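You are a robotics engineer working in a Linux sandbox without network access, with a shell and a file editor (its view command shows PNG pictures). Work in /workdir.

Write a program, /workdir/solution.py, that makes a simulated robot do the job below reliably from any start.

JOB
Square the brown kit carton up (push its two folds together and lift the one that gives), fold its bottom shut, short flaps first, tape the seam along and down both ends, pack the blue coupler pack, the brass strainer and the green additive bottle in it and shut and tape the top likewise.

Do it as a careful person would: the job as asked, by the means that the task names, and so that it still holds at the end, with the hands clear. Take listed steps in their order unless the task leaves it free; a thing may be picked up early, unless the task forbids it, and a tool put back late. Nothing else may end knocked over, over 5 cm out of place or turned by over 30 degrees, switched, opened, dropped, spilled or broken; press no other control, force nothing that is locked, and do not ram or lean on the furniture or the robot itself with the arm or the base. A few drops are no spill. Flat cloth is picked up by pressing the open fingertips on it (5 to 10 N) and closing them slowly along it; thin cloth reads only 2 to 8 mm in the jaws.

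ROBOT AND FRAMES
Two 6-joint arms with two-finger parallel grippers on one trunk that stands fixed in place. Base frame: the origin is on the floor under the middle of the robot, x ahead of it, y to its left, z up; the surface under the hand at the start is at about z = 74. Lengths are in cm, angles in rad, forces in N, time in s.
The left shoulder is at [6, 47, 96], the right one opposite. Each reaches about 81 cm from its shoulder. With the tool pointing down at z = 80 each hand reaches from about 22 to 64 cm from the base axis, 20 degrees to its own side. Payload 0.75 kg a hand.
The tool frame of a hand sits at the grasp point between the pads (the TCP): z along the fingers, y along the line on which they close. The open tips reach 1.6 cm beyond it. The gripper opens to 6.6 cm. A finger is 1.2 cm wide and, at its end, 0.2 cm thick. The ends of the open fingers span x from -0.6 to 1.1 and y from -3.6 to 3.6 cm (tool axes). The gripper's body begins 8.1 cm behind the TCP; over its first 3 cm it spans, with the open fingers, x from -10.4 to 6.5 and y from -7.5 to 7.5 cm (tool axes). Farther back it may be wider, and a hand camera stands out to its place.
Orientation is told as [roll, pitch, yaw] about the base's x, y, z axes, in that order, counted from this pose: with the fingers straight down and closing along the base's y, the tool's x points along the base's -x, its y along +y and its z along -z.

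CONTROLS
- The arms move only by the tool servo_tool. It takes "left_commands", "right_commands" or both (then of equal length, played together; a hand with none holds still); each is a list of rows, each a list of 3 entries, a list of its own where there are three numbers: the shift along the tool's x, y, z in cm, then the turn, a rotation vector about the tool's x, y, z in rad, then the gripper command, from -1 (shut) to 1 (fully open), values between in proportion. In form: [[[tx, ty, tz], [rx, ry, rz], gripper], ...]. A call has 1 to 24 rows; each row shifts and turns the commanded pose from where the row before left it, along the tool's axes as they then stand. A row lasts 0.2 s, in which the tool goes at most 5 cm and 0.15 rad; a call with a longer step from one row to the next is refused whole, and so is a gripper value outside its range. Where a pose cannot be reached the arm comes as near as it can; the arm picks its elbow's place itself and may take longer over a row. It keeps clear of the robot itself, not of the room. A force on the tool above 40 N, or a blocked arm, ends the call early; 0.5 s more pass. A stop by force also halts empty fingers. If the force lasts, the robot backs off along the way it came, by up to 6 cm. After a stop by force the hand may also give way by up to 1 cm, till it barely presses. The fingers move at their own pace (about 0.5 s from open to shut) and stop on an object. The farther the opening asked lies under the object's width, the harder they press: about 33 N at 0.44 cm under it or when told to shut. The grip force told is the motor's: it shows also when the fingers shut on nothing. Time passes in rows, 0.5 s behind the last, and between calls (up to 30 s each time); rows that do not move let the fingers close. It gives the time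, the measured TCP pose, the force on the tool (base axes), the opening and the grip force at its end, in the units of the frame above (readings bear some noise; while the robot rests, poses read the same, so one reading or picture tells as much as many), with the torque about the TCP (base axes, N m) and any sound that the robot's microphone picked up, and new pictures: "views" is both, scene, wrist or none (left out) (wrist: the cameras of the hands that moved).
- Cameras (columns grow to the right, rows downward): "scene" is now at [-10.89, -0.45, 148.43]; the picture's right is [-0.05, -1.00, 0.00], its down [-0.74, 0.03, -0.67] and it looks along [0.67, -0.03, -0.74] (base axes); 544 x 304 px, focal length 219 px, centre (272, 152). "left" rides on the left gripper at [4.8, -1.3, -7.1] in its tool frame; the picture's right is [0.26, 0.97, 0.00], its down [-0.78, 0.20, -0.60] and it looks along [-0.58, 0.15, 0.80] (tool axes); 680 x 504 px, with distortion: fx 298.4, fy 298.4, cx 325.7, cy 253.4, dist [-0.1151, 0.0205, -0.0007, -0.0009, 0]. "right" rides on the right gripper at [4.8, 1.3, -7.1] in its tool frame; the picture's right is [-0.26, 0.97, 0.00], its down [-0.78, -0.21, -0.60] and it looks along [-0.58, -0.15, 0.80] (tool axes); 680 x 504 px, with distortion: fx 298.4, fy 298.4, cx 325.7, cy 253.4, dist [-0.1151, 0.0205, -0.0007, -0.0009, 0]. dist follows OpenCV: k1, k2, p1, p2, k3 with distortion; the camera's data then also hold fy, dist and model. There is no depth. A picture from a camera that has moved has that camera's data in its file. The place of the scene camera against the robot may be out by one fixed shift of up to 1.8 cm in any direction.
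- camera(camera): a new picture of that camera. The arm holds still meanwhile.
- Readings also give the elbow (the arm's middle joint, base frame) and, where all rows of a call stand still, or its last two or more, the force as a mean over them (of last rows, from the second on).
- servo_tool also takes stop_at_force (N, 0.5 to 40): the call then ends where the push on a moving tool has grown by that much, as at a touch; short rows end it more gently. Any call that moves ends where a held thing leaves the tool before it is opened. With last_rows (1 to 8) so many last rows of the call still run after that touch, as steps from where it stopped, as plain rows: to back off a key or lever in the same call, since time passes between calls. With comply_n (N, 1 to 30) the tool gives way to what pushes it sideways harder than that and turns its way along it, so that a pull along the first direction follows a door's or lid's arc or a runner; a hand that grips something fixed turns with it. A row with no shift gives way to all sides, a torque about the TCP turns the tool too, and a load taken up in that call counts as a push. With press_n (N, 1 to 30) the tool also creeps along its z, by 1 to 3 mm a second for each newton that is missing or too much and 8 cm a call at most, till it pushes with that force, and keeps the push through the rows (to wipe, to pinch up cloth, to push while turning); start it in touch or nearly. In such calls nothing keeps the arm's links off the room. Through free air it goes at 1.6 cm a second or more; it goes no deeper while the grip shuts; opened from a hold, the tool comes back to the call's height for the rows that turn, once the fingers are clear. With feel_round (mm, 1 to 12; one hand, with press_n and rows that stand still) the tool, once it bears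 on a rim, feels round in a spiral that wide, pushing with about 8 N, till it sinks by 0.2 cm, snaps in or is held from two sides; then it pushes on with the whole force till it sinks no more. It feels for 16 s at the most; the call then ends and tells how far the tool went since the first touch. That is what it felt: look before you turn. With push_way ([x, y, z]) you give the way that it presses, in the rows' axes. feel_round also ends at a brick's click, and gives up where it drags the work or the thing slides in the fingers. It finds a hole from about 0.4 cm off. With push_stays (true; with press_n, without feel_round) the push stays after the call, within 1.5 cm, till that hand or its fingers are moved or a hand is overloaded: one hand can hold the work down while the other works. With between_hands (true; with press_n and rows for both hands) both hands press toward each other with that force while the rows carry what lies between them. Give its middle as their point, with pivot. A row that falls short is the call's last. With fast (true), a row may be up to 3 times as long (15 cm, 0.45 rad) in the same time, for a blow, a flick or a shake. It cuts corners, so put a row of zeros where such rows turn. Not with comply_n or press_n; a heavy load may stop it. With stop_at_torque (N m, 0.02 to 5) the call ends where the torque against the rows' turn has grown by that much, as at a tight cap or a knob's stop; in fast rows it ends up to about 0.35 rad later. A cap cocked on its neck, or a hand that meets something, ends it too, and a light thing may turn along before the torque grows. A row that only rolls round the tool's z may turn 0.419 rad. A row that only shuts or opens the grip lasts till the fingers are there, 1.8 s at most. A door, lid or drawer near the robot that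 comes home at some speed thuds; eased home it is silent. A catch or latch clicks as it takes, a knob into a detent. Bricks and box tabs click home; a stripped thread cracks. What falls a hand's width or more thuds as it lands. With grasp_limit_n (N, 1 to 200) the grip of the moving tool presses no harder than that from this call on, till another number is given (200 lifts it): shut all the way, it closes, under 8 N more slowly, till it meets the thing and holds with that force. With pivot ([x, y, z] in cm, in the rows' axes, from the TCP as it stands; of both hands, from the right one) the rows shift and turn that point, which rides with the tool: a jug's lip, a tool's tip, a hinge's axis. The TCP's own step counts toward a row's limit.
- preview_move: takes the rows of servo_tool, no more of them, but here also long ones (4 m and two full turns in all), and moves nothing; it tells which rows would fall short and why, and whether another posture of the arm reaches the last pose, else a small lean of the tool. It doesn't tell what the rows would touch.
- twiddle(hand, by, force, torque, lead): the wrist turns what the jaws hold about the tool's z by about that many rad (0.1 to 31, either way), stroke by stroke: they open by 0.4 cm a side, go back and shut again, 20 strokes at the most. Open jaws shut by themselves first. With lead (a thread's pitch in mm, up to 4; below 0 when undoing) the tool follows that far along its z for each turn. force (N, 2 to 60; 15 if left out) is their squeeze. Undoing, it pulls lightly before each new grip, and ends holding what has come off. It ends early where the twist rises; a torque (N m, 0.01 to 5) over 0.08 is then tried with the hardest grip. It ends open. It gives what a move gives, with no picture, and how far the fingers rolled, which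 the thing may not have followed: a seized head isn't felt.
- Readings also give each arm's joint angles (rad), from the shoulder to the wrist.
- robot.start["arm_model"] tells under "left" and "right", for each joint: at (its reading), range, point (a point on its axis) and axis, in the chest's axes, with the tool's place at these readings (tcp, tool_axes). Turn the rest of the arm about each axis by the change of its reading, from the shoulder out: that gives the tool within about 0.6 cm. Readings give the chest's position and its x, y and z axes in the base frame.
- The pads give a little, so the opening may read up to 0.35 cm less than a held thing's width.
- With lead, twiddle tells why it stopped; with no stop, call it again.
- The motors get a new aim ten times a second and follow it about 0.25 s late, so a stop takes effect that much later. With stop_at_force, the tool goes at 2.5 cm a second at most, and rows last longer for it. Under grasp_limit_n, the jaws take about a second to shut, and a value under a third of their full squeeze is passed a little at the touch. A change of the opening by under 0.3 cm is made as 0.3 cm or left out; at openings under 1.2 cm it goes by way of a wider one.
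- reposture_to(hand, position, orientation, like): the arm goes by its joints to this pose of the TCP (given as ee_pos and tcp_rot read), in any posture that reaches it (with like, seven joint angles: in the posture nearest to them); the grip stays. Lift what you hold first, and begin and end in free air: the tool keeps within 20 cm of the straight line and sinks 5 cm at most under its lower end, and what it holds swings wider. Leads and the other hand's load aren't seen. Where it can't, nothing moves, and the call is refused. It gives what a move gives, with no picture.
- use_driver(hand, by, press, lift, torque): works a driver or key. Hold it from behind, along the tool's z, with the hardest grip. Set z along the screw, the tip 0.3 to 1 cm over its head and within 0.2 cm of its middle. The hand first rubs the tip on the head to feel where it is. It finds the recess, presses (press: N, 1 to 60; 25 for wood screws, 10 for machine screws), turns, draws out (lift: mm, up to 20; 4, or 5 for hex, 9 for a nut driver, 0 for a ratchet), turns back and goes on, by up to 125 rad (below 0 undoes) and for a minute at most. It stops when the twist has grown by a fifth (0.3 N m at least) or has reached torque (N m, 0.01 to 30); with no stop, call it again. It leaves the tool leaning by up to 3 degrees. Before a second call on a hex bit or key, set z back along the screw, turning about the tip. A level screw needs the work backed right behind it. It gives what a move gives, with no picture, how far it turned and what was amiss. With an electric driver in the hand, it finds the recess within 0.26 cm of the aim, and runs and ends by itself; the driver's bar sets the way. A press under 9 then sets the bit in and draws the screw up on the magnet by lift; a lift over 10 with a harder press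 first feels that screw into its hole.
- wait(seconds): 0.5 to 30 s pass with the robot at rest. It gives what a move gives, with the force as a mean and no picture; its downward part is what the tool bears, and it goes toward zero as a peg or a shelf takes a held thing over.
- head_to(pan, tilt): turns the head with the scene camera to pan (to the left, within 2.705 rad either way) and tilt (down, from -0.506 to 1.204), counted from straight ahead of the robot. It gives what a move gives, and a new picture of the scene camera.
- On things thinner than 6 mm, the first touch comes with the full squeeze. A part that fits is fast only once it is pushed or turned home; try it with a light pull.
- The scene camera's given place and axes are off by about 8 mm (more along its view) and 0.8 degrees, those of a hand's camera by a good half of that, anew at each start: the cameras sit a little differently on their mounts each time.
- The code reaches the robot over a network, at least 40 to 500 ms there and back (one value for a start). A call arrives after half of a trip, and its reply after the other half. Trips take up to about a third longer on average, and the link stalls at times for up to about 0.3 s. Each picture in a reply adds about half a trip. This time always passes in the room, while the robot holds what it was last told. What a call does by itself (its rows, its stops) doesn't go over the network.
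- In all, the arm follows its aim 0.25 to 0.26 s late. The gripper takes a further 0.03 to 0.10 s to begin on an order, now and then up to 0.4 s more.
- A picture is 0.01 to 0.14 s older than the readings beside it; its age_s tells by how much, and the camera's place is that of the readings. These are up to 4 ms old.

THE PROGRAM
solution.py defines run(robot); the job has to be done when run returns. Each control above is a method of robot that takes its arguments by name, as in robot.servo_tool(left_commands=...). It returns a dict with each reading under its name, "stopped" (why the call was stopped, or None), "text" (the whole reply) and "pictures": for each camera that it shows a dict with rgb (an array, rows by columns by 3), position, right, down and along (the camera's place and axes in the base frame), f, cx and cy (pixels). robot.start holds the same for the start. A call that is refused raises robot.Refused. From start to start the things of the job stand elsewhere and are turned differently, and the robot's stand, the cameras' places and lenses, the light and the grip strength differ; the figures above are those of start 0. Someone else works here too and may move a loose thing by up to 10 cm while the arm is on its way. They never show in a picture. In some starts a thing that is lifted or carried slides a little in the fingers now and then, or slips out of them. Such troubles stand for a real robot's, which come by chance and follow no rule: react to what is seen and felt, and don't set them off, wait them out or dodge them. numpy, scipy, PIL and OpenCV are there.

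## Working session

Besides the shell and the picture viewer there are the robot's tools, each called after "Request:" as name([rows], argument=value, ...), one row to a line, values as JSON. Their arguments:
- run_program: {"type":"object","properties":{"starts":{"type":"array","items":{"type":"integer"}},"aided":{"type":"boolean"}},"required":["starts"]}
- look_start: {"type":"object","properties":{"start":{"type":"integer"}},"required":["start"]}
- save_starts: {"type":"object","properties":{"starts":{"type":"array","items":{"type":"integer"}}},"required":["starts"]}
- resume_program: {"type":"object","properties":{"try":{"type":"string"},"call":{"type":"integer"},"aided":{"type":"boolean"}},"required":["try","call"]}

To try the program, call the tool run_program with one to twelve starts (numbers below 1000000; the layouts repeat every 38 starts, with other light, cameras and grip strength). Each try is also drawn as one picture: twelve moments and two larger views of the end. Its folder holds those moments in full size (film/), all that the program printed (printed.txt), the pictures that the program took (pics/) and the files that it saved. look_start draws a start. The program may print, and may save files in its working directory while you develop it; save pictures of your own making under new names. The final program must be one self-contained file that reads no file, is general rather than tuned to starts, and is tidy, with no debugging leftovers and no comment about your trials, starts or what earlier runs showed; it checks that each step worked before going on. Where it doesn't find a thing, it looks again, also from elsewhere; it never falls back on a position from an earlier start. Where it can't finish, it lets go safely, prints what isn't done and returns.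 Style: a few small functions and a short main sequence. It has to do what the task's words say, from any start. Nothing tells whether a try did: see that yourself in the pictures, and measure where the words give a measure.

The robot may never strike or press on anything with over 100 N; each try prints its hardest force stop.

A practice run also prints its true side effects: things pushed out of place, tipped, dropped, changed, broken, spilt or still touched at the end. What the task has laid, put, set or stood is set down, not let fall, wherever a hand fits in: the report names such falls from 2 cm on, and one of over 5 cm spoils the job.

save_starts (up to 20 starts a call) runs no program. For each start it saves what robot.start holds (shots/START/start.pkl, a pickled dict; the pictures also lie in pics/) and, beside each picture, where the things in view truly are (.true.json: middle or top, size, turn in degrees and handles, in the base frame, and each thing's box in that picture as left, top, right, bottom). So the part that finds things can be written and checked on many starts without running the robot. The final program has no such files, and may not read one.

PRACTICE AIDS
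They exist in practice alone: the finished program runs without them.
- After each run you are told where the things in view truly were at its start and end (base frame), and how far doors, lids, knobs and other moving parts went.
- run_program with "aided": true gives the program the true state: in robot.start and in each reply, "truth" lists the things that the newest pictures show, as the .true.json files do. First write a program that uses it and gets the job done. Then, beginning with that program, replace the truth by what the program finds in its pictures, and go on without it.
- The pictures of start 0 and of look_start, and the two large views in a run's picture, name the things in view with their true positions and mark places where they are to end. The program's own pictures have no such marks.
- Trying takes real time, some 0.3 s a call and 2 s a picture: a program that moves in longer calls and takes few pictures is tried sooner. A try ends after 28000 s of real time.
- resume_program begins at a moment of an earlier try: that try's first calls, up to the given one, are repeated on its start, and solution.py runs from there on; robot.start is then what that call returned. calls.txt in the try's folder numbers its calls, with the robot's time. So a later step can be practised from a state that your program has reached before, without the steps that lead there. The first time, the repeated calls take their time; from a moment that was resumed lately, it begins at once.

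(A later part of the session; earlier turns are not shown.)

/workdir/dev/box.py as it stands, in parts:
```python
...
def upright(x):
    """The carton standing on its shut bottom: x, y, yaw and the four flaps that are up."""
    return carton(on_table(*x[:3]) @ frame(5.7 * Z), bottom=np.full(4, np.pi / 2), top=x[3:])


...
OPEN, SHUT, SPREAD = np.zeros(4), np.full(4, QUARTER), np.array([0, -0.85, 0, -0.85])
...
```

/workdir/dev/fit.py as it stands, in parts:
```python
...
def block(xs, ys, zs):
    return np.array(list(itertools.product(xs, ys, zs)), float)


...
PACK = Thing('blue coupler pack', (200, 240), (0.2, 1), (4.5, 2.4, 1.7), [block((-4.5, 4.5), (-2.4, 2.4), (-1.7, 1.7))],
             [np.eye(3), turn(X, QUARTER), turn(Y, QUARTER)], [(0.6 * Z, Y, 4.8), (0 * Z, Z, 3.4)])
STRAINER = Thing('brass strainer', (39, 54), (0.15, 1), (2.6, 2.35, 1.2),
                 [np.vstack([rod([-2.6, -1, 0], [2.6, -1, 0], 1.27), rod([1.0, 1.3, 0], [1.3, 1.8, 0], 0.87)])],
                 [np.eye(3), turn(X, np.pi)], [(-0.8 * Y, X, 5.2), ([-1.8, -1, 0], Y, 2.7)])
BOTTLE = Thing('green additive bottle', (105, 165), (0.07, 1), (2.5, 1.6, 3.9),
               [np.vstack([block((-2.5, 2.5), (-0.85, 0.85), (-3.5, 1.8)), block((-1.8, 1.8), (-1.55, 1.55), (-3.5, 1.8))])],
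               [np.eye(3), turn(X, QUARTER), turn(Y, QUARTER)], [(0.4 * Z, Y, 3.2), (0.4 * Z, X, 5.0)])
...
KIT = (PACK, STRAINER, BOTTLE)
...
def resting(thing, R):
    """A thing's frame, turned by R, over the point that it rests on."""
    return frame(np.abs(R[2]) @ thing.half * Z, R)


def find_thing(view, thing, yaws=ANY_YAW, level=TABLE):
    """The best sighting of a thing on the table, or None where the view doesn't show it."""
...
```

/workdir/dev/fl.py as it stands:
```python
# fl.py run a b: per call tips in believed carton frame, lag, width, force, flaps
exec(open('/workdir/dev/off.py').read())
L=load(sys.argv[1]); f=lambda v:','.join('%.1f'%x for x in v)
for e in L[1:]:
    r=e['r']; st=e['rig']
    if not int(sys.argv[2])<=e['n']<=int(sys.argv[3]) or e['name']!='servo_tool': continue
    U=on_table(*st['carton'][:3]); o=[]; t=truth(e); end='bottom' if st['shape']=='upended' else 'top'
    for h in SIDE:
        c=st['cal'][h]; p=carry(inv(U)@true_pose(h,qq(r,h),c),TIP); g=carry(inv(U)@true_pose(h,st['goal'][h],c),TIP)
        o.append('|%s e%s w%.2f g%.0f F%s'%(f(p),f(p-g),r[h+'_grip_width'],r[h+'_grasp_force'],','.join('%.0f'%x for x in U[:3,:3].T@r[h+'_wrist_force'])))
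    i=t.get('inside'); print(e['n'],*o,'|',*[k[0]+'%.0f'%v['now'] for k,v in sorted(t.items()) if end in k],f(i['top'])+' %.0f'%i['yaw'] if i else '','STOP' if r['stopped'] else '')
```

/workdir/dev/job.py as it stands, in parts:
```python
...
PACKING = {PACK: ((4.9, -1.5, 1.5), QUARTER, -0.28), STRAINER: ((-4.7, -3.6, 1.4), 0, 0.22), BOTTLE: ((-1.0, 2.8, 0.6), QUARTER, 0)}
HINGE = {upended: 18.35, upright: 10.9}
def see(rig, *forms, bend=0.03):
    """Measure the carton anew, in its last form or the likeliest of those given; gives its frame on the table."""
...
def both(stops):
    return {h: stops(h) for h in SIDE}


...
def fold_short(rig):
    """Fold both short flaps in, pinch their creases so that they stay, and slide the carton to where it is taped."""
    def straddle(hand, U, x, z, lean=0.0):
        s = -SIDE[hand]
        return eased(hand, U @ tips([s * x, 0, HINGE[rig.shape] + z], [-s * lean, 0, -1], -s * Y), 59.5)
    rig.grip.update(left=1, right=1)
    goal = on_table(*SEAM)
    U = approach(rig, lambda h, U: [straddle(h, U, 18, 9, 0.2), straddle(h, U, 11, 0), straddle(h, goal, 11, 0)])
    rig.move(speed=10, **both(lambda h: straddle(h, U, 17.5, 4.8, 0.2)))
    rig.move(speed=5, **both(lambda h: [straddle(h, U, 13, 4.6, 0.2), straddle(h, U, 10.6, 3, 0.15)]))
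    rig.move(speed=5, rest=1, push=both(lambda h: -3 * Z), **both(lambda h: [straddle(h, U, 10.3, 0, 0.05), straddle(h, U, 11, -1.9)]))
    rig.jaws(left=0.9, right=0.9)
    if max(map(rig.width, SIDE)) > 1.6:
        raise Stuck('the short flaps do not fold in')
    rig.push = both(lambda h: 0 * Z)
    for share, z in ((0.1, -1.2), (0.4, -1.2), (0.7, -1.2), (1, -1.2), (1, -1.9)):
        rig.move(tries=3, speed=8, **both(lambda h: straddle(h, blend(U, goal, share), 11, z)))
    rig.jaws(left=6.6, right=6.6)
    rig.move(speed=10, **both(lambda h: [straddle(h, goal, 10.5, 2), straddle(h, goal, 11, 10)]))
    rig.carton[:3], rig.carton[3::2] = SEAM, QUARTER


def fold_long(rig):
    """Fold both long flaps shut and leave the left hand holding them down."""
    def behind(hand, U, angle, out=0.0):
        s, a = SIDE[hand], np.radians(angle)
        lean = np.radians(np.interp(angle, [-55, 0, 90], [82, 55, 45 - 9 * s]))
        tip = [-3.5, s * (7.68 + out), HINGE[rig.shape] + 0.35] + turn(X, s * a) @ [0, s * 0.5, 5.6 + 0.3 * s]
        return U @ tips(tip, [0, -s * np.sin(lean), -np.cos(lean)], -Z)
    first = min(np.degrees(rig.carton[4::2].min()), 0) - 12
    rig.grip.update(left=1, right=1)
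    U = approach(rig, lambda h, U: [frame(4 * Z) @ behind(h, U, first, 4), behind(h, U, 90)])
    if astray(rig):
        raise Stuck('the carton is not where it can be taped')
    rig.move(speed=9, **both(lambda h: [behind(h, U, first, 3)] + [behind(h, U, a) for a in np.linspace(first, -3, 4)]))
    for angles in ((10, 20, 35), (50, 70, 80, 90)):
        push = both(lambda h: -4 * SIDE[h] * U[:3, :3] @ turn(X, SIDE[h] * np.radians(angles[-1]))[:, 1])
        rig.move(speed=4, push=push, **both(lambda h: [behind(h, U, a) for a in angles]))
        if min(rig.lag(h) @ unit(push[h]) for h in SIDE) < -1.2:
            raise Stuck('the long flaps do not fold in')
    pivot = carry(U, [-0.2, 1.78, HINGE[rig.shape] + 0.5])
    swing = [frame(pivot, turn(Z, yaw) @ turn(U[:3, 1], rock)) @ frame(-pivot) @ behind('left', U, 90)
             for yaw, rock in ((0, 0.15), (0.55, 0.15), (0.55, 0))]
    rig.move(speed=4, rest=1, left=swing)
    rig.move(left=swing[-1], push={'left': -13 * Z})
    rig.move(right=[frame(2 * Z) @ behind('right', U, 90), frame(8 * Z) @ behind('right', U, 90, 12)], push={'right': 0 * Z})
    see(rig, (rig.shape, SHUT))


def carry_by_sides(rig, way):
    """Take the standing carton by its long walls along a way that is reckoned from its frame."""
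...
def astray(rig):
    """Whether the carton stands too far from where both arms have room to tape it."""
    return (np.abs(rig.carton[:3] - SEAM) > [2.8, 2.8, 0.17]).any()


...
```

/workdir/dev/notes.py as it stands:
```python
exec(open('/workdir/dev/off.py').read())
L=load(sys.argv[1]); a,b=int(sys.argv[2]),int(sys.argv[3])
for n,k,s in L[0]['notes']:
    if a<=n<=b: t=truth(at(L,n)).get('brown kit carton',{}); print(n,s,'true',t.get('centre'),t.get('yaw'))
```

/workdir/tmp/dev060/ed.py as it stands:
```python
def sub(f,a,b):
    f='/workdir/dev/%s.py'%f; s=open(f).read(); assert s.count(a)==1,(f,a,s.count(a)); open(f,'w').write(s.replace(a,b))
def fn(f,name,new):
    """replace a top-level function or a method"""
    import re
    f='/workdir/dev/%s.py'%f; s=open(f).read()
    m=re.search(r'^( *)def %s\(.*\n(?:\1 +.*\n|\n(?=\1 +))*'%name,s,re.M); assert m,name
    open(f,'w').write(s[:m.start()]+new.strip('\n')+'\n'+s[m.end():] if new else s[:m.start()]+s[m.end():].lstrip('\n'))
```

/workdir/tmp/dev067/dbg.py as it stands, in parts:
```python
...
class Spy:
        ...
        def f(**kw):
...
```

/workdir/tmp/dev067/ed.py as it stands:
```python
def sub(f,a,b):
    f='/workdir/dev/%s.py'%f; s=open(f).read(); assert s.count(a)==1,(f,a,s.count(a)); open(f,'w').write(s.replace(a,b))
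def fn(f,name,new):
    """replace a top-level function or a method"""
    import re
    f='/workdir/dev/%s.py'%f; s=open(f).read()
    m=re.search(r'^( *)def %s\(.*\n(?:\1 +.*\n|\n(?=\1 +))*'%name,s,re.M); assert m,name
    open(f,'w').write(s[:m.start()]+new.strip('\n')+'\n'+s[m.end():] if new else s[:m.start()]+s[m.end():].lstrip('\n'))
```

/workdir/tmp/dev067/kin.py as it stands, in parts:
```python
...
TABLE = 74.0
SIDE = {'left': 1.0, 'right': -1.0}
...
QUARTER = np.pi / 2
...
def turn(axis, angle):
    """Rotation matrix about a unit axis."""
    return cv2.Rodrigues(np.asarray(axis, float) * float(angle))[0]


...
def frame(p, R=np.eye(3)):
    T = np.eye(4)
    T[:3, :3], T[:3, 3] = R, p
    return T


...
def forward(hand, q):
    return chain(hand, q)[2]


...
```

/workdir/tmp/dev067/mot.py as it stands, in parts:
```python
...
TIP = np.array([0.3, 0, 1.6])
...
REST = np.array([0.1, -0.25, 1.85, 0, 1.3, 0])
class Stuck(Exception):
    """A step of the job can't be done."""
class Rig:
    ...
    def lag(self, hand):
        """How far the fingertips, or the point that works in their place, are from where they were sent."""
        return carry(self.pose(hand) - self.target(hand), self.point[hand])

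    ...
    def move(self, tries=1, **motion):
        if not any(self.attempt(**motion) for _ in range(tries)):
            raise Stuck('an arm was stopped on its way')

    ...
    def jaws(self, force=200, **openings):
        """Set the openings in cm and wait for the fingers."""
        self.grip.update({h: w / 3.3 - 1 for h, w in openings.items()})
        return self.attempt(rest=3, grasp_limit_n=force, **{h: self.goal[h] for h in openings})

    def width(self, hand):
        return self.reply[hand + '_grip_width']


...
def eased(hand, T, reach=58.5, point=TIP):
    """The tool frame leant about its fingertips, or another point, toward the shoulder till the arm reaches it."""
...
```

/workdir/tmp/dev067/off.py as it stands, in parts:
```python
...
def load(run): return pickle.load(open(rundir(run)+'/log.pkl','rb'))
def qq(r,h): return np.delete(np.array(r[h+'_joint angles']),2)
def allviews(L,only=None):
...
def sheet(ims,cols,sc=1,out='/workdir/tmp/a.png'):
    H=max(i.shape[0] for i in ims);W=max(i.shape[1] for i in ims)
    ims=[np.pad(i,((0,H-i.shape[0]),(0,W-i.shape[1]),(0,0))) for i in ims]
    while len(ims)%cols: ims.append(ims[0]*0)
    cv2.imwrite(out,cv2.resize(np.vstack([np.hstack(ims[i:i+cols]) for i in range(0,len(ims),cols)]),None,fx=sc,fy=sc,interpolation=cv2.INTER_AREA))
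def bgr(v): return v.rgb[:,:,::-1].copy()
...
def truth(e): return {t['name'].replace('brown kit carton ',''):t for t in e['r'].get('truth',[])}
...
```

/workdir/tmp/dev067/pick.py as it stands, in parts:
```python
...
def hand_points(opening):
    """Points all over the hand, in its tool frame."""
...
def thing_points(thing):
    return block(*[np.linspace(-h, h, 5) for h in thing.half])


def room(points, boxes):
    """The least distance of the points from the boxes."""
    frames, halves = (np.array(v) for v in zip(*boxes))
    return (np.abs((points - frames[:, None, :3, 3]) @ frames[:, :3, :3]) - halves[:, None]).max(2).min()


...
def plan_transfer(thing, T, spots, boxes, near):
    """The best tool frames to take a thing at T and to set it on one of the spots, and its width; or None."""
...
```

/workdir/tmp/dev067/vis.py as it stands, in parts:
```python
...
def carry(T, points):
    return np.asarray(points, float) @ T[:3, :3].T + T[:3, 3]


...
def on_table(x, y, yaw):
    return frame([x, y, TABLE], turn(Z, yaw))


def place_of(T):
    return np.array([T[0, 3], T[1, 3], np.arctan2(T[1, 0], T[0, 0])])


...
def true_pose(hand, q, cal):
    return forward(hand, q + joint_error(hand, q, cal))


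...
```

```bash
cd /workdir; cat > tmp/f1.py <<'E'
exec(open('/workdir/dev/off.py').read())
for d in sorted(glob.glob(sys.argv[1])):
    L=load(d[5:8]+'.'+d.split('start')[1])
    for i,e in enumerate(L[1:],1):
        st=e['rig']
        if st and abs(np.linalg.norm(st['push']['right'])-4)<.01 and np.linalg.norm(L[i-1]['rig']['push']['right'])<.1:
            o=[]; U=on_table(*st['carton'][:3]); end=' bottom flap' if st['shape']=='upended' else ' top flap'; H=HINGE[globals()[st['shape']]]+.35
            p0=np.array(truth(L[i-1])['inside']['top'])
            for x in L[i-1:i+2]+[L[i+3]]:
                t=truth(x); r=x['r']
                if 'inside' not in t or 'left_wrist_force' not in r: continue
                a=[t.get(k+end,{}).get('now',np.nan) for k in('back','front','left','right')]
                tp=[carry(inv(U)@true_pose(h,qq(r,h),st['cal'][h]),TIP)[1:]-[0,H] for h in SIDE]
                if x is L[i-1]: o.append('%.0f %.0f s%.0f %.0f'%tuple(a))
                elif x is L[i+3]: o.append('%.0f %.0f z%.1f'%(*a[:2],tp[0][1]))
                else: o.append('%.0f %.0f dy%.1f L%.1f,%.1f R%.1f,%.1f F%.0f,%.0f'%(*a[:2],(t['inside']['top']-p0)@U[:3,1],*tp[0],*tp[1],*[U[:3,1]@r[h+'_wrist_force'] for h in SIDE]))
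            print(d.split('start')[1],e['n'],*o,sep=' | ')
E
python3 tmp/f1.py 'runs/06[78]*'
```

```text
10 | 153 | 0 0 s96 98 | 31 30 dy0.1 L4.9,5.2 R-5.1,4.5 F6,-9 | 86 90 dy0.0 L1.8,0.7 R-2.4,0.7 F3,0 | 90 90 z0.4
10 | 320 | -4 -6 s99 90 | 36 30 dy0.0 L4.4,5.0 R-5.1,4.5 F4,-6 | 87 87 dy0.0 L1.7,0.7 R-2.2,1.0 F3,-3 | 90 90 z0.4
103 | 142 | 0 0 s104 105 | 31 30 dy0.3 L5.2,5.3 R-5.1,4.4 F7,-9 | 86 89 dy0.1 L2.1,0.9 R-2.6,0.5 F4,0 | 90 90 z0.5
103 | 313 | -6 -1 s90 95 | 35 33 dy0.1 L4.5,5.0 R-5.0,4.5 F5,-6 | 88 88 dy0.1 L2.0,0.7 R-2.3,0.7 F4,-3 | 90 90 z0.4
15 | 159 | 0 0 s93 94 | 32 31 dy0.3 L5.1,5.1 R-5.1,4.6 F7,-10 | 84 90 dy0.1 L2.0,0.8 R-2.4,0.7 F3,1 | 90 90 z0.2
15 | 313 | -0 -4 s96 91 | 36 33 dy0.0 L4.5,4.9 R-5.0,4.6 F5,-5 | 87 90 dy0.0 L1.8,0.5 R-2.2,0.9 F5,-3 | 90 90 z0.2
94 | 127 | 0 0 s105 105 | 29 29 dy0.1 L5.2,5.3 R-5.2,4.5 F6,-10 | 83 90 dy0.1 L2.0,1.0 R-2.4,0.5 F3,1 | 91 91 z0.3
94 | 294 | -6 -6 s91 85 | 17 45 dy-1.6 L4.8,5.1 R-5.1,4.4 F5,-8 | 75 90 dy-1.5 L1.4,1.4 R-2.2,0.6 F-1,-2 | 90 90 z0.3
41 | 137 | 0 0 s97 96 | 29 29 dy0.0 L5.1,5.3 R-5.2,4.4 F7,-10 | 89 90 dy0.0 L2.2,0.9 R-2.4,0.6 F4,-1 | 90 90 z0.8
41 | 300 | -8 -7 s100 96 | 35 31 dy0.0 L4.7,4.9 R-5.1,4.4 F4,-6 | 90 90 dy0.0 L2.1,0.9 R-2.4,0.7 F6,-3 | 90 90 z0.7
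43 | 138 | 0 0 s93 95 | 29 31 dy0.0 L5.2,5.2 R-5.1,4.3 F8,-10 | 88 90 dy-0.2 L1.9,0.7 R-2.5,0.5 F3,-2 | 90 90 z0.5
43 | 300 | -6 -6 s63 93 | 11 1 dy1.6 L9.0,4.9 R-6.5,2.7 F28,-34 | 11 1 dy2.4 L9.9,4.8 R-5.7,3.5 F7,-13 | 11 1 z4.9
43 | 333 | -1 -8 s101 99 | 37 29 dy0.0 L4.7,4.9 R-5.2,4.4 F4,-7 | 90 89 dy0.0 L2.2,0.5 R-2.3,0.8 F5,-4 | 90 91 z0.4
44 | 309 | 0 0 s97 96 | 31 31 dy0.1 L5.0,5.1 R-5.0,4.5 F7,-10 | 87 90 dy0.1 L2.0,0.8 R-2.3,0.5 F4,1 | 90 90 z0.5
44 | 472 | -5 -4 s98 94 | 33 32 dy0.1 L4.6,5.1 R-5.1,4.4 F4,-5 | 89 90 dy0.1 L1.9,0.7 R-2.3,0.7 F4,-2 | 90 90 z0.6
44 | 514 | 49 48 s98 94 | 49 48 dy0.0 L4.1,5.1 R-5.0,4.5 F0,-4 | 90 90 dy0.0 L1.8,0.5 R-2.3,0.6 F3,-2 | 90 90 z0.6
46 | 150 | 0 0 s94 96 | 32 31 dy0.2 L5.1,5.2 R-5.1,4.5 F7,-10 | 86 90 dy-0.1 L1.9,0.9 R-2.4,0.6 F4,1 | 90 90 z0.5
46 | 325 | -4 -5 s93 96 | 36 34 dy0.0 L4.7,4.6 R-5.2,4.1 F4,-6 | 90 90 dy0.0 L2.1,0.5 R-2.3,0.7 F4,-3 | 90 90 z0.4
51 | 132 | 0 0 s96 100 | 31 32 dy-0.1 L5.1,5.3 R-5.1,4.4 F6,-10 | 86 90 dy-0.4 L2.0,0.8 R-2.4,0.8 F4,1 | 90 90 z0.5
51 | 299 | -10 0 s100 98 | 35 36 dy0.0 L4.8,5.0 R-5.0,4.6 F6,-5 | 91 91 dy0.0 L2.1,1.1 R-2.1,1.0 F6,-3 | 91 91 z0.9
60 | 190 | 0 0 s98 88 | 30 29 dy-0.3 L5.2,5.0 R-5.3,4.2 F8,-10 | 90 90 dy-0.5 L1.9,0.4 R-2.4,0.4 F4,-1 | 90 90 z0.4
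63 | 144 | -1 -1 s104 105 | 35 17 dy1.5 L5.2,5.1 R-5.1,4.2 F8,-9 | 27 4 dy5.5 L2.0,0.1 R-2.5,-0.1 F2,-1 | 51 4 z-0.6
```

```bash
cd /workdir; python3 dev/fl.py 68.43 280 296;  python3 dev/fl.py 68.46 301 322 | cut -c1-150; python3 dev/fl.py 67.15 300 311
```

```text
280 |-11.2,-0.2,14.2 e-0.6,-0.2,0.3 w6.54 g0 F-8,4,2 |12.5,-0.5,14.5 e1.9,-0.5,0.6 w6.51 g0 F6,-3,2 | b-50 f-50 l22 r47 36.2,-1.4,74.8 160 
281 |-10.6,0.2,9.3 e0.4,0.2,0.3 w6.60 g0 F4,-3,4 |10.7,0.4,10.6 e-0.3,0.4,1.6 w6.60 g0 F-2,-1,7 | b-50 f-50 l96 r112 36.3,-1.2,74.8 160 
282 |-10.7,0.3,9.2 e0.3,0.3,0.2 w1.08 g8 F-2,2,0 |10.5,0.7,10.5 e-0.5,0.7,1.5 w1.26 g11 F3,5,6 | b-50 f-50 l110 r157 36.7,-1.3,74.8 160 STOP
285 |-10.6,0.2,9.5 e0.1,0.3,-0.2 w1.29 g3 F-3,6,1 |10.5,0.2,10.5 e-0.8,0.6,0.8 w1.26 g11 F-0,9,12 | b-50 f-50 l108 r148 36.6,-1.6,74.8 160 
286 |-10.4,-0.2,9.7 e-0.6,0.4,-0.0 w0.87 g5 F0,1,0 |10.9,-0.3,10.5 e-1.3,1.3,0.8 w1.23 g11 F2,4,7 | b-50 f-50 l108 r156 36.9,-2.2,74.8 159 STOP
289 |-9.7,-0.4,9.8 e0.1,0.2,0.1 w0.93 g7 F-6,5,-0 |11.6,-0.8,11.1 e-0.6,0.9,1.4 w0.96 g1 F2,10,8 | b-50 f-50 l87 r153 37.4,-2.7,74.8 158 
290 |-8.7,-0.8,9.9 e0.1,0.2,0.2 w0.93 g8 F-5,4,0 |12.5,-2.0,11.0 e-0.6,0.9,1.3 w0.96 g1 F0,11,8 | b-50 f-50 l87 r152 38.0,-3.8,74.8 156 
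291 |-7.7,-1.2,9.9 e0.2,0.2,0.2 w0.93 g7 F-5,5,-1 |13.5,-3.3,11.0 e-0.4,0.8,1.3 w0.96 g1 F2,10,7 | b-50 f-50 l87 r152 38.6,-4.9,74.9 154 
292 |-7.7,-1.4,9.7 e0.2,0.1,0.7 w0.93 g7 F-4,4,10 |13.5,-3.4,10.8 e-0.4,0.7,1.8 w0.96 g2 F-2,3,12 | b-50 f-50 l96 r152 38.6,-5.0,74.8 154 
293 |-7.6,-1.4,9.3 e0.3,0.1,0.3 w6.57 g0 F-2,2,2 |14.8,-3.9,10.8 e0.9,0.2,1.8 w6.51 g0 F2,-2,10 | b-50 f-50 l101 r109 37.3,-4.7,74.8 153 
294 |-8.0,-1.4,20.7 e-0.1,0.1,-0.2 w6.54 g0 F-1,1,-4 |14.0,-4.1,21.3 e0.1,0.0,0.4 w6.57 g0 F-5,-8,-2 | b-50 f-50 l63 r93 37.0,-4.7,74.8 153 
295 |-3.5,17.3,17.8 e0.0,0.1,0.3 w6.54 g0 F0,-0,1 |-3.3,-16.8,17.3 e0.2,-0.2,0.1 w6.57 g0 F2,1,2 | b-50 f-50 l63 r93 37.0,-4.7,74.8 153 
301 |-10.5,-0.2,14.5 e0.1,-0.2,0.6 w6.55 g0 F-8,5,2 |11.5,-0.7,14.6 e0.9,-0.7,0.7 w6.54 g0 F-2,-10,3 | b-47 f-50 l42 r44 38.1,-2.6,74.8 160 
302 |-10.3,-0.1,9.4 e0.7,-0.1,0.4 w6.59 g0 F4,-3,5 |10.7,0.2,9.6 e-0.3,0.2,0.6 w6.59 g1 F0,4,6 | b-47 f-50 l111 r113 38.1,-2.6,74.8 160 
303 |-10.6,0.1,9.1 e0.4,0.1,0.1 w1.14 g6 F-2,3,0 |11.0,0.0,9.0 e-0.0,0.0,0.0 w0.68 g5 F1,2,4 | b-47 f-50 l169 r155 38.0,-2.6,74.8 159 STOP
306 |-10.7,-0.1,9.6 e0.1,0.0,-0.1 w1.23 g3 F2,2,2 |10.7,-0.5,9.3 e-0.5,-0.1,-0.4 w1.01 g5 F0,7,-1 | b-47 f-50 l158 r150 37.8,-2.9,74.8 157 
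307 |-10.4,-0.4,10.3 e-0.2,0.1,0.6 w1.01 g2 F6,-3,6 |11.1,-1.0,9.8 e-0.7,0.6,0.1 w1.10 g6 F-5,-10,-0 | b-47 f-50 l153 r140 38.2,-3.5,75.0 157 STOP
310 |-10.1,-0.7,10.3 e0.1,-0.1,0.6 w0.93 g4 F-7,7,9 |11.3,-1.2,10.1 e-0.5,0.4,0.4 w1.01 g6 F2,10,4 | b-47 f-50 l139 r135 38.1,-3.7,74.8 157 
311 |-9.5,-1.1,10.4 e0.1,-0.1,0.7 w0.93 g4 F-5,6,5 |11.9,-2.5,10.2 e-0.4,0.4,0.5 w1.01 g6 F-0,5,1 | b-47 f-50 l139 r134 38.5,-4.7,74.8 154 
312 |-8.8,-1.4,10.4 e0.2,-0.0,0.7 w0.93 g4 F-6,6,6 |12.5,-3.7,10.2 e-0.4,0.4,0.5 w1.01 g6 F3,11,2 | b-47 f-50 l139 r134 38.8,-5.7,74.8 152 
313 |-8.7,-1.4,9.8 e0.2,-0.0,0.8 w1.08 g9 F-1,2,1 |12.6,-3.7,9.9 e-0.3,0.4,0.9 w0.93 g4 F-3,-4,2 | b-47 f-50 l150 r147 38.8,-5.7,74.8 152 STOP
316 |-8.8,-1.4,9.4 e0.2,-0.0,0.4 w0.84 g9 F2,-3,8 |12.7,-3.7,9.8 e-0.2,0.4,0.8 w0.93 g4 F-3,-3,1 | b-47 f-50 l151 r159 38.8,-5.7,74.8 152 STOP
319 |-8.6,-1.5,9.5 e0.4,-0.1,0.5 w1.06 g3 F2,0,3 |12.7,-3.7,9.9 e-0.2,0.4,0.9 w0.93 g4 F-1,1,9 | b-47 f-50 l150 r154 38.9,-5.8,74.8 152 
320 |-8.8,-1.5,9.2 e0.2,-0.1,0.2 w6.59 g0 F-3,3,2 |12.7,-3.8,9.9 e-0.2,0.3,0.9 w6.57 g0 F2,2,1 | b-47 f-50 l109 r118 38.9,-5.8,74.8 152 
321 |-8.9,-1.4,20.3 e-0.0,-0.1,-0.6 w6.59 g0 F0,-0,-2 |13.0,-4.3,20.8 e0.1,-0.1,-0.1 w6.59 g0 F-5,-8,-2 | b-47 f-50 l94 r96 38.9,-5.8,74.8 152 
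322 |-3.7,17.0,17.6 e-0.2,-0.0,-0.1 w6.59 g0 F-0,-1,1 |-3.6,-16.6,17.1 e-0.1,-0.1,-0.3 w6.59 g0 F-0,2,2 | b-47 f-50 l94 r96 38.9,-5.8,74.8 152 
300 |-10.8,-0.3,14.2 e-0.2,-0.3,0.3 w6.55 g0 F-5,4,2 |11.1,-0.3,14.5 e0.5,-0.3,0.6 w6.55 g0 F0,-6,2 | b-47 f-51 l45 r44 37.8,-2.5,74.8 160 
301 |-10.5,-0.1,9.3 e0.5,-0.1,0.3 w6.60 g1 F4,-3,5 |10.5,0.3,9.6 e-0.5,0.3,0.6 w6.60 g0 F-1,1,5 | b-47 f-51 l112 r109 37.8,-2.5,74.8 160 
302 |-10.8,-0.1,9.1 e0.2,-0.1,0.1 w1.07 g9 F1,-1,7 |10.8,0.0,9.1 e-0.2,0.0,0.1 w1.05 g8 F-4,-7,3 | b-47 f-51 l158 r151 37.7,-2.7,74.8 159 
303 |-10.8,-0.1,9.7 e0.0,-0.0,0.0 w1.05 g8 F-1,1,-2 |10.8,-0.4,9.3 e-0.4,0.0,-0.4 w1.00 g7 F-1,-1,-4 | b-47 f-51 l159 r152 37.5,-2.9,75.2 158 
304 |-10.3,-0.4,9.6 e0.0,0.1,-0.1 w1.05 g7 F-3,4,-3 |11.3,-1.6,9.2 e-0.2,0.1,-0.5 w0.97 g6 F5,9,-1 | b-47 f-51 l160 r152 37.7,-3.8,75.0 156 
305 |-9.8,-1.0,9.6 e0.1,-0.1,-0.1 w1.05 g8 F-3,5,-2 |11.7,-2.9,9.1 e-0.3,0.0,-0.6 w0.97 g6 F3,9,-2 | b-47 f-51 l160 r152 37.8,-4.8,75.0 154 
306 |-9.3,-1.2,9.7 e0.1,-0.0,-0.0 w1.05 g7 F-3,5,-3 |12.2,-4.1,9.1 e-0.2,0.0,-0.6 w0.97 g6 F4,8,-3 | b-47 f-51 l160 r152 38.0,-5.6,75.0 151 
307 |-9.2,-1.3,9.1 e0.2,-0.1,0.1 w1.02 g8 F0,1,0 |12.3,-4.1,9.0 e-0.1,0.1,0.0 w0.93 g3 F-2,2,4 | b-47 f-51 l162 r153 38.2,-5.8,74.8 152 
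308 |-9.3,-1.4,9.1 e0.1,-0.2,0.1 w6.60 g0 F-3,3,2 |12.4,-4.3,8.9 e-0.1,-0.1,-0.1 w6.60 g0 F-3,-4,-0 | b-47 f-51 l123 r115 38.2,-5.8,74.8 152 
309 |-9.4,-1.4,20.7 e-0.0,-0.2,-0.2 w6.60 g0 F-0,1,-2 |12.5,-4.2,21.0 e0.1,-0.0,0.1 w6.60 g0 F-5,-7,-2 | b-47 f-51 l96 r91 38.2,-5.8,74.8 152 
310 |-3.5,17.0,17.8 e-0.0,-0.1,0.2 w6.60 g0 F1,1,0 |-3.6,-16.6,17.5 e-0.1,-0.0,0.1 w6.60 g0 F0,1,2 | b-47 f-51 l96 r91 38.2,-5.8,74.8 152 
```

```bash
cd /workdir; python3 - <<'E'
exec(open('dev/ed.py').read())
sub('job',"""    rig.move(speed=5, **both(lambda h: [straddle(h, U, 13, 4.6, 0.2), straddle(h, U, 10.6, 3, 0.15)]))
    rig.move(speed=5, rest=1, push=both(lambda h: -3 * Z), **both(lambda h: [straddle(h, U, 10.3, 0, 0.05), straddle(h, U, 11, -1.9)]))
    rig.jaws(left=0.9, right=0.9)
    if max(map(rig.width, SIDE)) > 1.6:
        raise Stuck('the short flaps do not fold in')
""","""    rig.move(speed=5, **both(lambda h: [straddle(h, U, 13, 4.6, 0.2), straddle(h, U, 10.6, 3, 0.15)]))
    for force in (4, 7, 10):
        down = both(lambda h: [straddle(h, U, 10.3, 0, 0.05), straddle(h, U, 11, -1.9)])
        rig.move(speed=5, rest=1, push=both(lambda h: -force * Z), **down)
        rig.jaws(left=0.9, right=0.9)
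        if all(rig.width(h) < 1.6 and rig.tip(h)[2] < TABLE + HINGE[rig.shape] - 1.2 for h in SIDE):
            break
        rig.jaws(left=6.6, right=6.6)
    else:
        raise Stuck('the short flaps do not fold in')
""")
sub('job',"((0.1, -1.2), (0.4, -1.2), (0.7, -1.2), (1, -1.2), (1, -1.9))","((0.1, -1.5), (0.4, -1.5), (0.7, -1.5), (1, -1.5), (1, -1.9))")
sub('job',"""        tip = [-3.5, s * (7.68 + out), HINGE[rig.shape] + 0.35] + turn(X, s * a) @ [0, s * 0.5, 5.6 + 0.3 * s]
""","""        radius = 5.9 if hand == 'left' else np.interp(angle, [35, 80, 90], [6.2, 5.9, 5.3])
        tip = [-3.5, s * (7.68 + out), HINGE[rig.shape] + 0.35] + turn(X, s * a) @ [0, s * 0.5, radius]
""")
sub('job',"""    see(rig, (rig.shape, SHUT))
""","""    see(rig, (rig.shape, SHUT))
    if astray(rig) or rig.lag('left')[2] < -0.8:
        raise Stuck('the long flaps slipped from under the hands')
""")
E
python3 dev/fl.py 68.60 294 320 | cut -d'|' -f1,2,4; python3 dev/notes.py 68.60 270 350; cat > tmp/p1.py <<'E'
exec(open('/workdir/dev/off.py').read())
L=load(sys.argv[1])
for e in L[1:]:
    if int(sys.argv[2])<=e['n']<=int(sys.argv[3]) and e['name']=='servo_tool':
        t=truth(e).get(sys.argv[4],{}); print(e['n'],t.get('centre'),t.get('yaw'),t.get('tilt'),'q',qq(e['r'],'left'),'err',qq(e['r'],'left')-e['rig']['goal']['left'],len(e['kw'].get('left_commands',[])))
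E
python3 tmp/p1.py 68.60 303 317 'brass strainer'
```

```text
294 |4.3,-0.6,20.2 e-0.1,0.3,-0.8 w5.95 g0 F-1,1,-2 | b-50 f-51 l-0 r0 36.8,-2.4,74.8 160 
295 |-12.4,44.5,30.5 e-0.4,-0.0,-0.1 w5.95 g0 F4,1,1 | b-50 f-51 l-0 36.8,-2.4,74.8 160 
297 |2.1,13.6,26.9 e-0.2,-0.0,-0.2 w6.56 g0 F-5,3,-2 | b-50 f-51 l-0 r0 36.8,-2.4,74.8 160 
298 |-1.1,-0.5,23.1 e-0.2,-0.2,-0.2 w6.56 g0 F-5,6,-2 | b-50 f-51 l-0 r0 36.8,-2.4,74.8 160 
299 |-16.5,41.2,8.9 e-0.2,0.0,-0.1 w6.56 g0 F4,2,-2 | b-50 f-51 l-0 r0 36.8,-2.4,74.8 160 
300 |-16.0,39.8,3.6 e-0.3,0.0,-0.2 w6.56 g0 F2,0,3 | b-50 f-51 l-0 r0 36.8,-2.4,74.8 160 
301 |-15.9,39.6,3.7 e-0.3,-0.1,-0.1 w6.56 g0 F-1,-0,-3 | b-50 f-51 l-0 r0 36.8,-2.4,74.8 160 
302 |-15.8,39.7,3.8 e-0.2,-0.1,-0.0 w6.56 g0 F-2,-0,-0 | b-50 f-51 l-0 r0 36.8,-2.4,74.8 160 
303 |-15.5,39.8,3.9 e0.2,0.1,0.1 w6.56 g0 F-2,-1,1 | b-50 f-51 l-0 r0 36.8,-2.4,74.8 160 
304 |-15.2,38.8,0.6 e0.0,0.1,0.1 w6.56 g0 F-2,-1,2 | b-50 f-51 l-0 r0 36.8,-2.4,74.8 160 
305 |-15.1,38.8,0.5 e0.2,0.1,0.0 w5.15 g13 F1,0,4 | b-50 f-51 l-0 r0 36.8,-2.4,74.8 160 
306 |-4.9,-3.0,21.9 e-0.3,0.0,0.0 w5.15 g12 F-8,6,-4 | b-50 f-51 l-0 r0 36.8,-2.4,74.8 160 
307 |-3.9,-3.5,6.7 e0.7,-0.4,2.3 w5.15 g12 F5,1,23 | b-50 f-51 l-0 r58 35.9,-2.1,78.7 161 
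308 |-4.0,-3.6,6.7 e0.6,-0.5,2.3 w5.15 g13 F6,2,33 | b-50 f-51 l-0 r58 35.9,-2.1,78.7 161 
309 |-3.8,-3.5,6.7 e0.8,-0.5,2.4 w5.15 g13 F3,-1,5 | b-50 f-51 l-0 r58 35.9,-2.1,78.6 161 STOP
314 |-2.9,-3.6,7.1 e0.8,-0.1,5.6 w5.15 g13 F3,-0,4 | b-50 f-51 l-0 r56 36.2,-2.1,78.0 161 STOP
317 |-2.7,-3.6,7.5 e0.2,-0.1,0.5 w6.56 g0 F2,-4,-0 | b-50 f-51 l-0 r30  
318 |-1.8,-0.8,13.2 e-0.1,0.0,-0.2 w6.56 g0 F-1,1,-2 | b-50 f-51 l-0 r30  
319 |-1.8,-0.9,13.5 e-0.0,-0.0,0.1 w6.56 g0 F-2,0,-3 | b-50 f-51 l-0 r30  
320 |-1.6,-0.8,13.6 e0.1,0.0,0.2 w6.56 g0 F-1,-0,-2 | b-50 f-51 l-0 r30  
273 upright 0.96 [36.02 -2.33] [-19.   0. -51.  -1. -49.] true [34.2, -9.7, 79.7] 160.0
277 upright 0.91 [36.12 -2.36] [-19.   0. -51.  -0. -50.] true [34.2, -9.7, 79.7] 160.0
279 [] true [34.2, -9.7, 79.7] 160.0
296 upright 0.94 [36.13 -2.37] [-19.   0. -51.  -0. -50.] true [34.2, -9.7, 79.7] 160.0
298 [[4.4, -0.8, 1.6]] true [34.2, -9.7, 79.7] 160.0
322 upright 0.45 [29.89 -0.79] [-65.  -6.   2.   2.  -9.] true [30.9, -8.2, 79.7] 164.0
322 upright 0.33 [37.99 -8.11] [-12.  90.   1.  90. -24.] true [30.9, -8.2, 79.7] 164.0
322 upright 0.34 [40.3   4.95] [-16.  90.  48.  90.  45.] true [30.9, -8.2, 79.7] 164.0
322 upright 0.38 [37.75 -8.64] [-15.  90.  90.  90.  90.] true [30.9, -8.2, 79.7] 164.0
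322 upright 0.94 [32.31 -0.81] [-16.   0. -51.  -0. -49.] true [30.9, -8.2, 79.7] 164.0
322 upright 0.69 [32.39 -0.73] [-15.  90. -52.  90. -47.] true [30.9, -8.2, 79.7] 164.0
324 upright 0.96 [32.31 -0.82] [-16.   0. -51.  -0. -49.] true [30.9, -8.2, 79.7] 164.0
326 [[8.5, -1.5, 1.5], [-4.2, -4.3, 2.9]] true [30.9, -8.2, 79.7] 164.0
342 upright 1.00 [30.07 -0.27] [-15.   0. -50.   0. -50.] true [28.7, -7.6, 79.7] 165.0
344 [[10.7, -1.6, 1.5], [-3.8, -4.2, 2.9], [1.5, 2.6, -1.6]] true [28.7, -7.6, 79.7] 165.0
350 upright 0.83 [30.19 -0.36] [-15.   0. -50.   1. -51.] true [28.7, -7.6, 79.7] 165.0
303 [34.3, 38.5, 75.2] 180.0 0 q [ 0.01  0.22  2.36  0.56  0.64 -2.06] err [-0.   -0.   -0.    0.01 -0.   -0.01] 2
304 [34.3, 38.5, 75.2] 180.0 0 q [ 0.05  0.34  2.36  0.65  0.54 -2.13] err [ 0.   -0.   -0.   -0.02  0.    0.02] 3
305 [34.4, 38.5, 75.2] 180.0 0 q [ 0.05  0.34  2.36  0.67  0.53 -2.15] err [ 0.   -0.   -0.    0.   -0.01 -0.  ] 4
306 [29.9, -4.4, 96.4] 160.0 13 q [ 0.98  0.79  0.68  0.38  1.66 -0.88] err [ 0.   -0.02  0.03 -0.   -0.01  0.  ] 22
307 [30.8, -5.1, 81.3] 162.0 12 q [ 0.98  0.89  1.    0.42  1.23 -1.04] err [-0.01 -0.03 -0.01  0.01  0.01  0.03] 11
308 [30.8, -5.1, 81.3] 162.0 12 q [ 0.98  0.89  1.    0.42  1.23 -1.04] err [-0.01 -0.03 -0.01  0.02  0.    0.02] 2
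309 [30.8, -5.1, 81.4] 162.0 13 q [ 0.97  0.89  1.    0.43  1.23 -1.04] err [-0.01 -0.03 -0.01  0.02  0.    0.02] 2
314 [31.8, -5.5, 81.7] 163.0 13 q [ 0.96  0.89  1.    0.46  1.2  -1.05] err [-0.01 -0.09 -0.01  0.01  0.07  0.04] 10
317 [27.0, -3.5, 75.8] 152.0 7 q [ 0.95  0.88  1.    0.46  1.2  -1.05] err [-0.   -0.01 -0.    0.01  0.   -0.  ] 4
```

```bash
cd /workdir; cat > tmp/p2.py <<'E'
exec(open('/workdir/dev/off.py').read())
ims=[]
for d in sorted(glob.glob(sys.argv[1])):
    L=load(d[5:8]+'.'+d.split('start')[1]); o=[]
    ns=[n for n,k,s in L[0]['notes'] if k=='unpacked']
    for n in ns[-3:]:
        v=allviews(L,[n])[0]; U=on_table(*v.rig['carton'][:3])
        o.append(' '.join('-' if not s else '%.2f(%.1f,%.1f)'%(s.misfit,*carry(inv(U),s.frame[:3,3])[:2]) for t in KIT for s in [find_thing(v,t,level=TABLE+.7)]))
    if ns: ims.append(bgr(v)); print(d.split('start')[1],*o,sep=' | ')
sheet(ims,4,.45)
E
python3 tmp/p2.py 'runs/06[78]*'
```

```text
10 | - - - | - 0.12(-4.4,-2.7) - | - 0.13(-4.5,-2.7) 0.03(-1.4,3.0)
103 | - - - | - 0.10(-4.6,-3.4) - | - 0.10(-4.6,-3.3) 0.03(-1.2,2.4)
15 | - - - | - 0.12(-4.6,-4.3) - | - 0.09(-4.4,-4.1) 0.03(-1.4,2.2)
94 | - - - | - 0.10(-4.9,-3.8) - | - 0.11(-4.8,-3.7) 0.02(-1.3,2.6)
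41 | - 0.26(2.3,21.0) - | - 0.11(-4.9,-2.6) - | - 0.10(-4.9,-2.6) 0.06(-0.9,3.5)
43 | - 0.35(-23.1,10.5) - | - 0.11(-4.5,-3.2) - | - 0.11(-4.4,-3.1) 0.04(-0.8,3.6)
44 | - - - | - 0.11(-5.1,-3.6) - | - 0.12(-4.9,-3.5) 0.02(-1.7,2.4)
46 | - - - | - 0.12(-4.6,-3.0) - | - 0.12(-4.6,-2.9) 0.02(-1.2,2.9)
51 | 0.36(3.9,-1.7) - - | 0.36(3.9,-1.6) 0.13(-4.6,-3.3) - | 0.36(3.8,-1.7) - 0.05(-2.0,1.7)
60 | - - - | - 0.16(-4.2,-4.3) - | - 0.12(-3.8,-4.2) 0.04(1.5,2.6)
```

View /workdir/tmp/a.png

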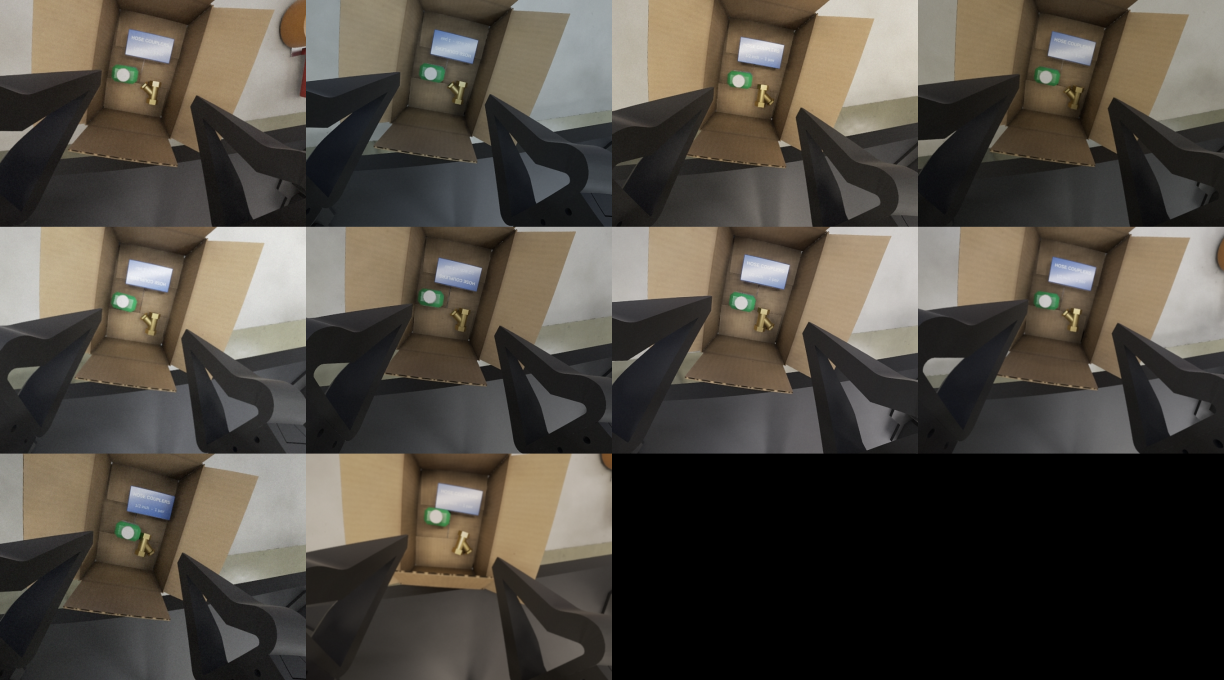

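```bash
cd /workdir; cat > tmp/p3.py <<'E'
exec(open('/workdir/dev/off.py').read())
from dataclasses import replace
for d in sorted(glob.glob('runs/06[78]*')):
    L=load(d[5:8]+'.'+d.split('start')[1])
    ns=[n for n,k,s in L[0]['notes'] if k=='unpacked']
    if not ns: continue
    v=allviews(L,[ns[-1]])[0]; U=on_table(*v.rig['carton'][:3])
    print(d.split('start')[1],*['-' if not s else '%.2f(%.1f,%.1f)'%(s.misfit,*carry(inv(U),s.frame[:3,3])[:2]) for t in (replace(PACK,vivid=(.1,1)),replace(PACK,hues=(180,270),vivid=(.04,1)),replace(PACK,hues=(170,380),vivid=(0,1))) for s in [find_thing(v,t,level=TABLE+.7)]])
E
python3 tmp/p3.py &
cat > tmp/p4.py <<'E'
exec(open('/workdir/dev/off.py').read())
x=np.r_[37,-2.4,-.35,SPREAD]; U=on_table(*x[:3])
walls=[(T @ frame(-2 * Y), half + [0.5, 2, 0]) for k, (T, half) in enumerate(zip(*upright(x))) if k % 3 != 1]
def trial(P):
    kit={}; o=[]
    for t,(point,yaw,lean) in P.items():
        T=on_table(46,36,QUARTER*(t is PACK))@resting(t,np.eye(3))
        spots=[(0.6 * abs(off) + 0.2 * np.linalg.norm(shift), U @ frame(point + shift, turn(Y, lean) @ turn(Z, yaw + half + off))) for half in (0, np.pi) for off in (0, QUARTER) for shift in block((-0.6, 0, 0.6), (-0.7, 0, 0.7), [0])]
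        others=[(K,k.half) for k,K in kit.items()]
        G,down,w=plan_transfer(t,T,spots,walls+others,forward('left',REST)); K=down@inv(G)@T; pts=hand_points(min(w+1.2,6.6))
        pl=place_of(inv(U)@K); kit[t]=on_table(*place_of(K))@frame((.7+t.half[2])*Z)
        al=np.vstack([carry(eased('left',frame(h*Z)@down,59.3),pts) for h in range(0,14)])
        o.append('%s %s walls %s things %.1f'%(t.name[-4:],pl[:2].round(1),np.array([room(al,walls[k:k+2]) for k in(0,2,4,6)]).round(1),room(np.vstack([al,carry(K,thing_points(t))]),others) if others else 9))
    print(*o,sep='\n'); print()
trial(PACKING)
trial({PACK: ((4.9, -1.5, 1.6), QUARTER, -0.34), STRAINER: ((-3.9, -3.7, 1.6), 0, 0.28), BOTTLE: ((-1.0, 2.8, 0.6), QUARTER, 0)})
trial({STRAINER: ((-3.6, -3.7, 1.5), 0, 0.24),PACK: ((4.3, -1.0, 1.5), QUARTER, -0.3),  BOTTLE: ((-1.2, 3.0, 0.6), QUARTER, 0)})
E
python3 tmp/p4.py; wait
```

```text
10 - 0.04(4.8,-0.5) 0.03(4.8,-0.5)
103 - 0.03(4.7,-0.7) 0.04(4.7,-0.7)
15 0.35(3.2,-1.2) 0.04(4.5,-0.9) 0.03(4.5,-0.9)
94 - 0.04(5.0,-0.8) 0.03(5.0,-0.8)
41 - 0.04(5.3,-0.4) 0.03(5.3,-0.4)
43 0.38(3.5,-0.9) 0.05(4.8,-0.7) 0.04(4.8,-0.7)
44 0.40(2.8,-0.9) 0.05(4.8,-0.6) 0.04(4.8,-0.6)
46 - 0.05(4.9,-1.0) 0.04(4.9,-1.0)
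51 0.03(4.4,-1.4) 0.03(4.4,-1.4) 0.03(4.4,-1.4)
60 - 0.07(5.5,-1.1) 0.08(5.5,-1.1)
pack [ 4.4 -0.8] walls [5.  0.9 1.9 0.7] things 9.0
iner [-4.4 -2.9] walls [1.  0.7 5.8 1.6] things 0.7
ttle [-1.6  3.5] walls [1.7 2.  5.1 2. ] things 0.9

pack [ 4.3 -0.8] walls [4.4 0.7 2.6 0.6] things 9.0
iner [-4.2 -3. ] walls [0.8 1.3 5.9 1.9] things 0.8
ttle [-1.6  3.5] walls [1.9 2.9 5.1 0.8] things 0.8

iner [-3.3 -3.7] walls [2.1 1.6 4.6 1.7] things 9.0
pack [ 4.4 -1. ] walls [4.8 0.7 2.1 0.8] things 1.0
ttle [-1.8  3. ] walls [1.7 2.5 5.3 1.2] things 1.1
```

```bash
cd /workdir; python3 - <<'E'
s=open('tmp/p4.py').read()
s=s.replace("spots,walls+others","spots,[(T,h+[0,1.1*(k%4<2),0]) for k,(T,h) in enumerate(walls)]+others").replace("things %.1f'%(","things %.1f z%s'%(").replace("if others else 9))","if others else 9,(inv(U)@down)[:2,2]))")
s=s[:s.index('trial(PACKING)')]+'''trial(PACKING)
trial({PACK: ((4.9, -1.2, 1.6), QUARTER, -0.33), STRAINER: ((-3.8, -3.6, 1.5), 0, 0.24), BOTTLE: ((-1.2, 3, 0.6), QUARTER, 0)})
trial({PACK: ((5.3, -1.2, 1.6), QUARTER, -0.33), STRAINER: ((-3.4, -3.6, 1.3), 0, 0.18), BOTTLE: ((-1.2, 3, 0.6), QUARTER, 0)})
'''
open('tmp/p4.py','w').write(s)
E
python3 tmp/p4.py
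```

```text
pack [ 4.4 -0.8] walls [5.  0.9 1.9 0.7] things 9.0 z[ 0.27 -0.16]
iner [-3.8 -2.9] walls [1.6 0.7 5.2 1.6] things 0.4 z[-0.21 -0.31]
ttle [-1.6  3.5] walls [1.9 2.9 5.1 0.8] things 0.9 z[0.   0.16]

pack [ 4.3 -1.2] walls [4.5 0.5 2.5 0.9] things 9.0 z[ 0.32 -0.16]
iner [-4.1 -2.9] walls [1.5 0.7 5.3 1.7] things 0.4 z[-0.23 -0.31]
ttle [-1.2  3. ] walls [2.3 2.5 4.7 1.2] things 0.7 z[0.   0.16]

pack [ 4.7 -1.2] walls [4.9 0.5 2.1 0.9] things 9.0 z[ 0.32 -0.16]
iner [-3.2 -3.6] walls [1.9 0.3 4.9 2.1] things 0.3 z[-0.17 -0.31]
ttle [-1.2  3. ] walls [2.3 2.5 4.7 1.2] things 0.8 z[0.   0.16]
```

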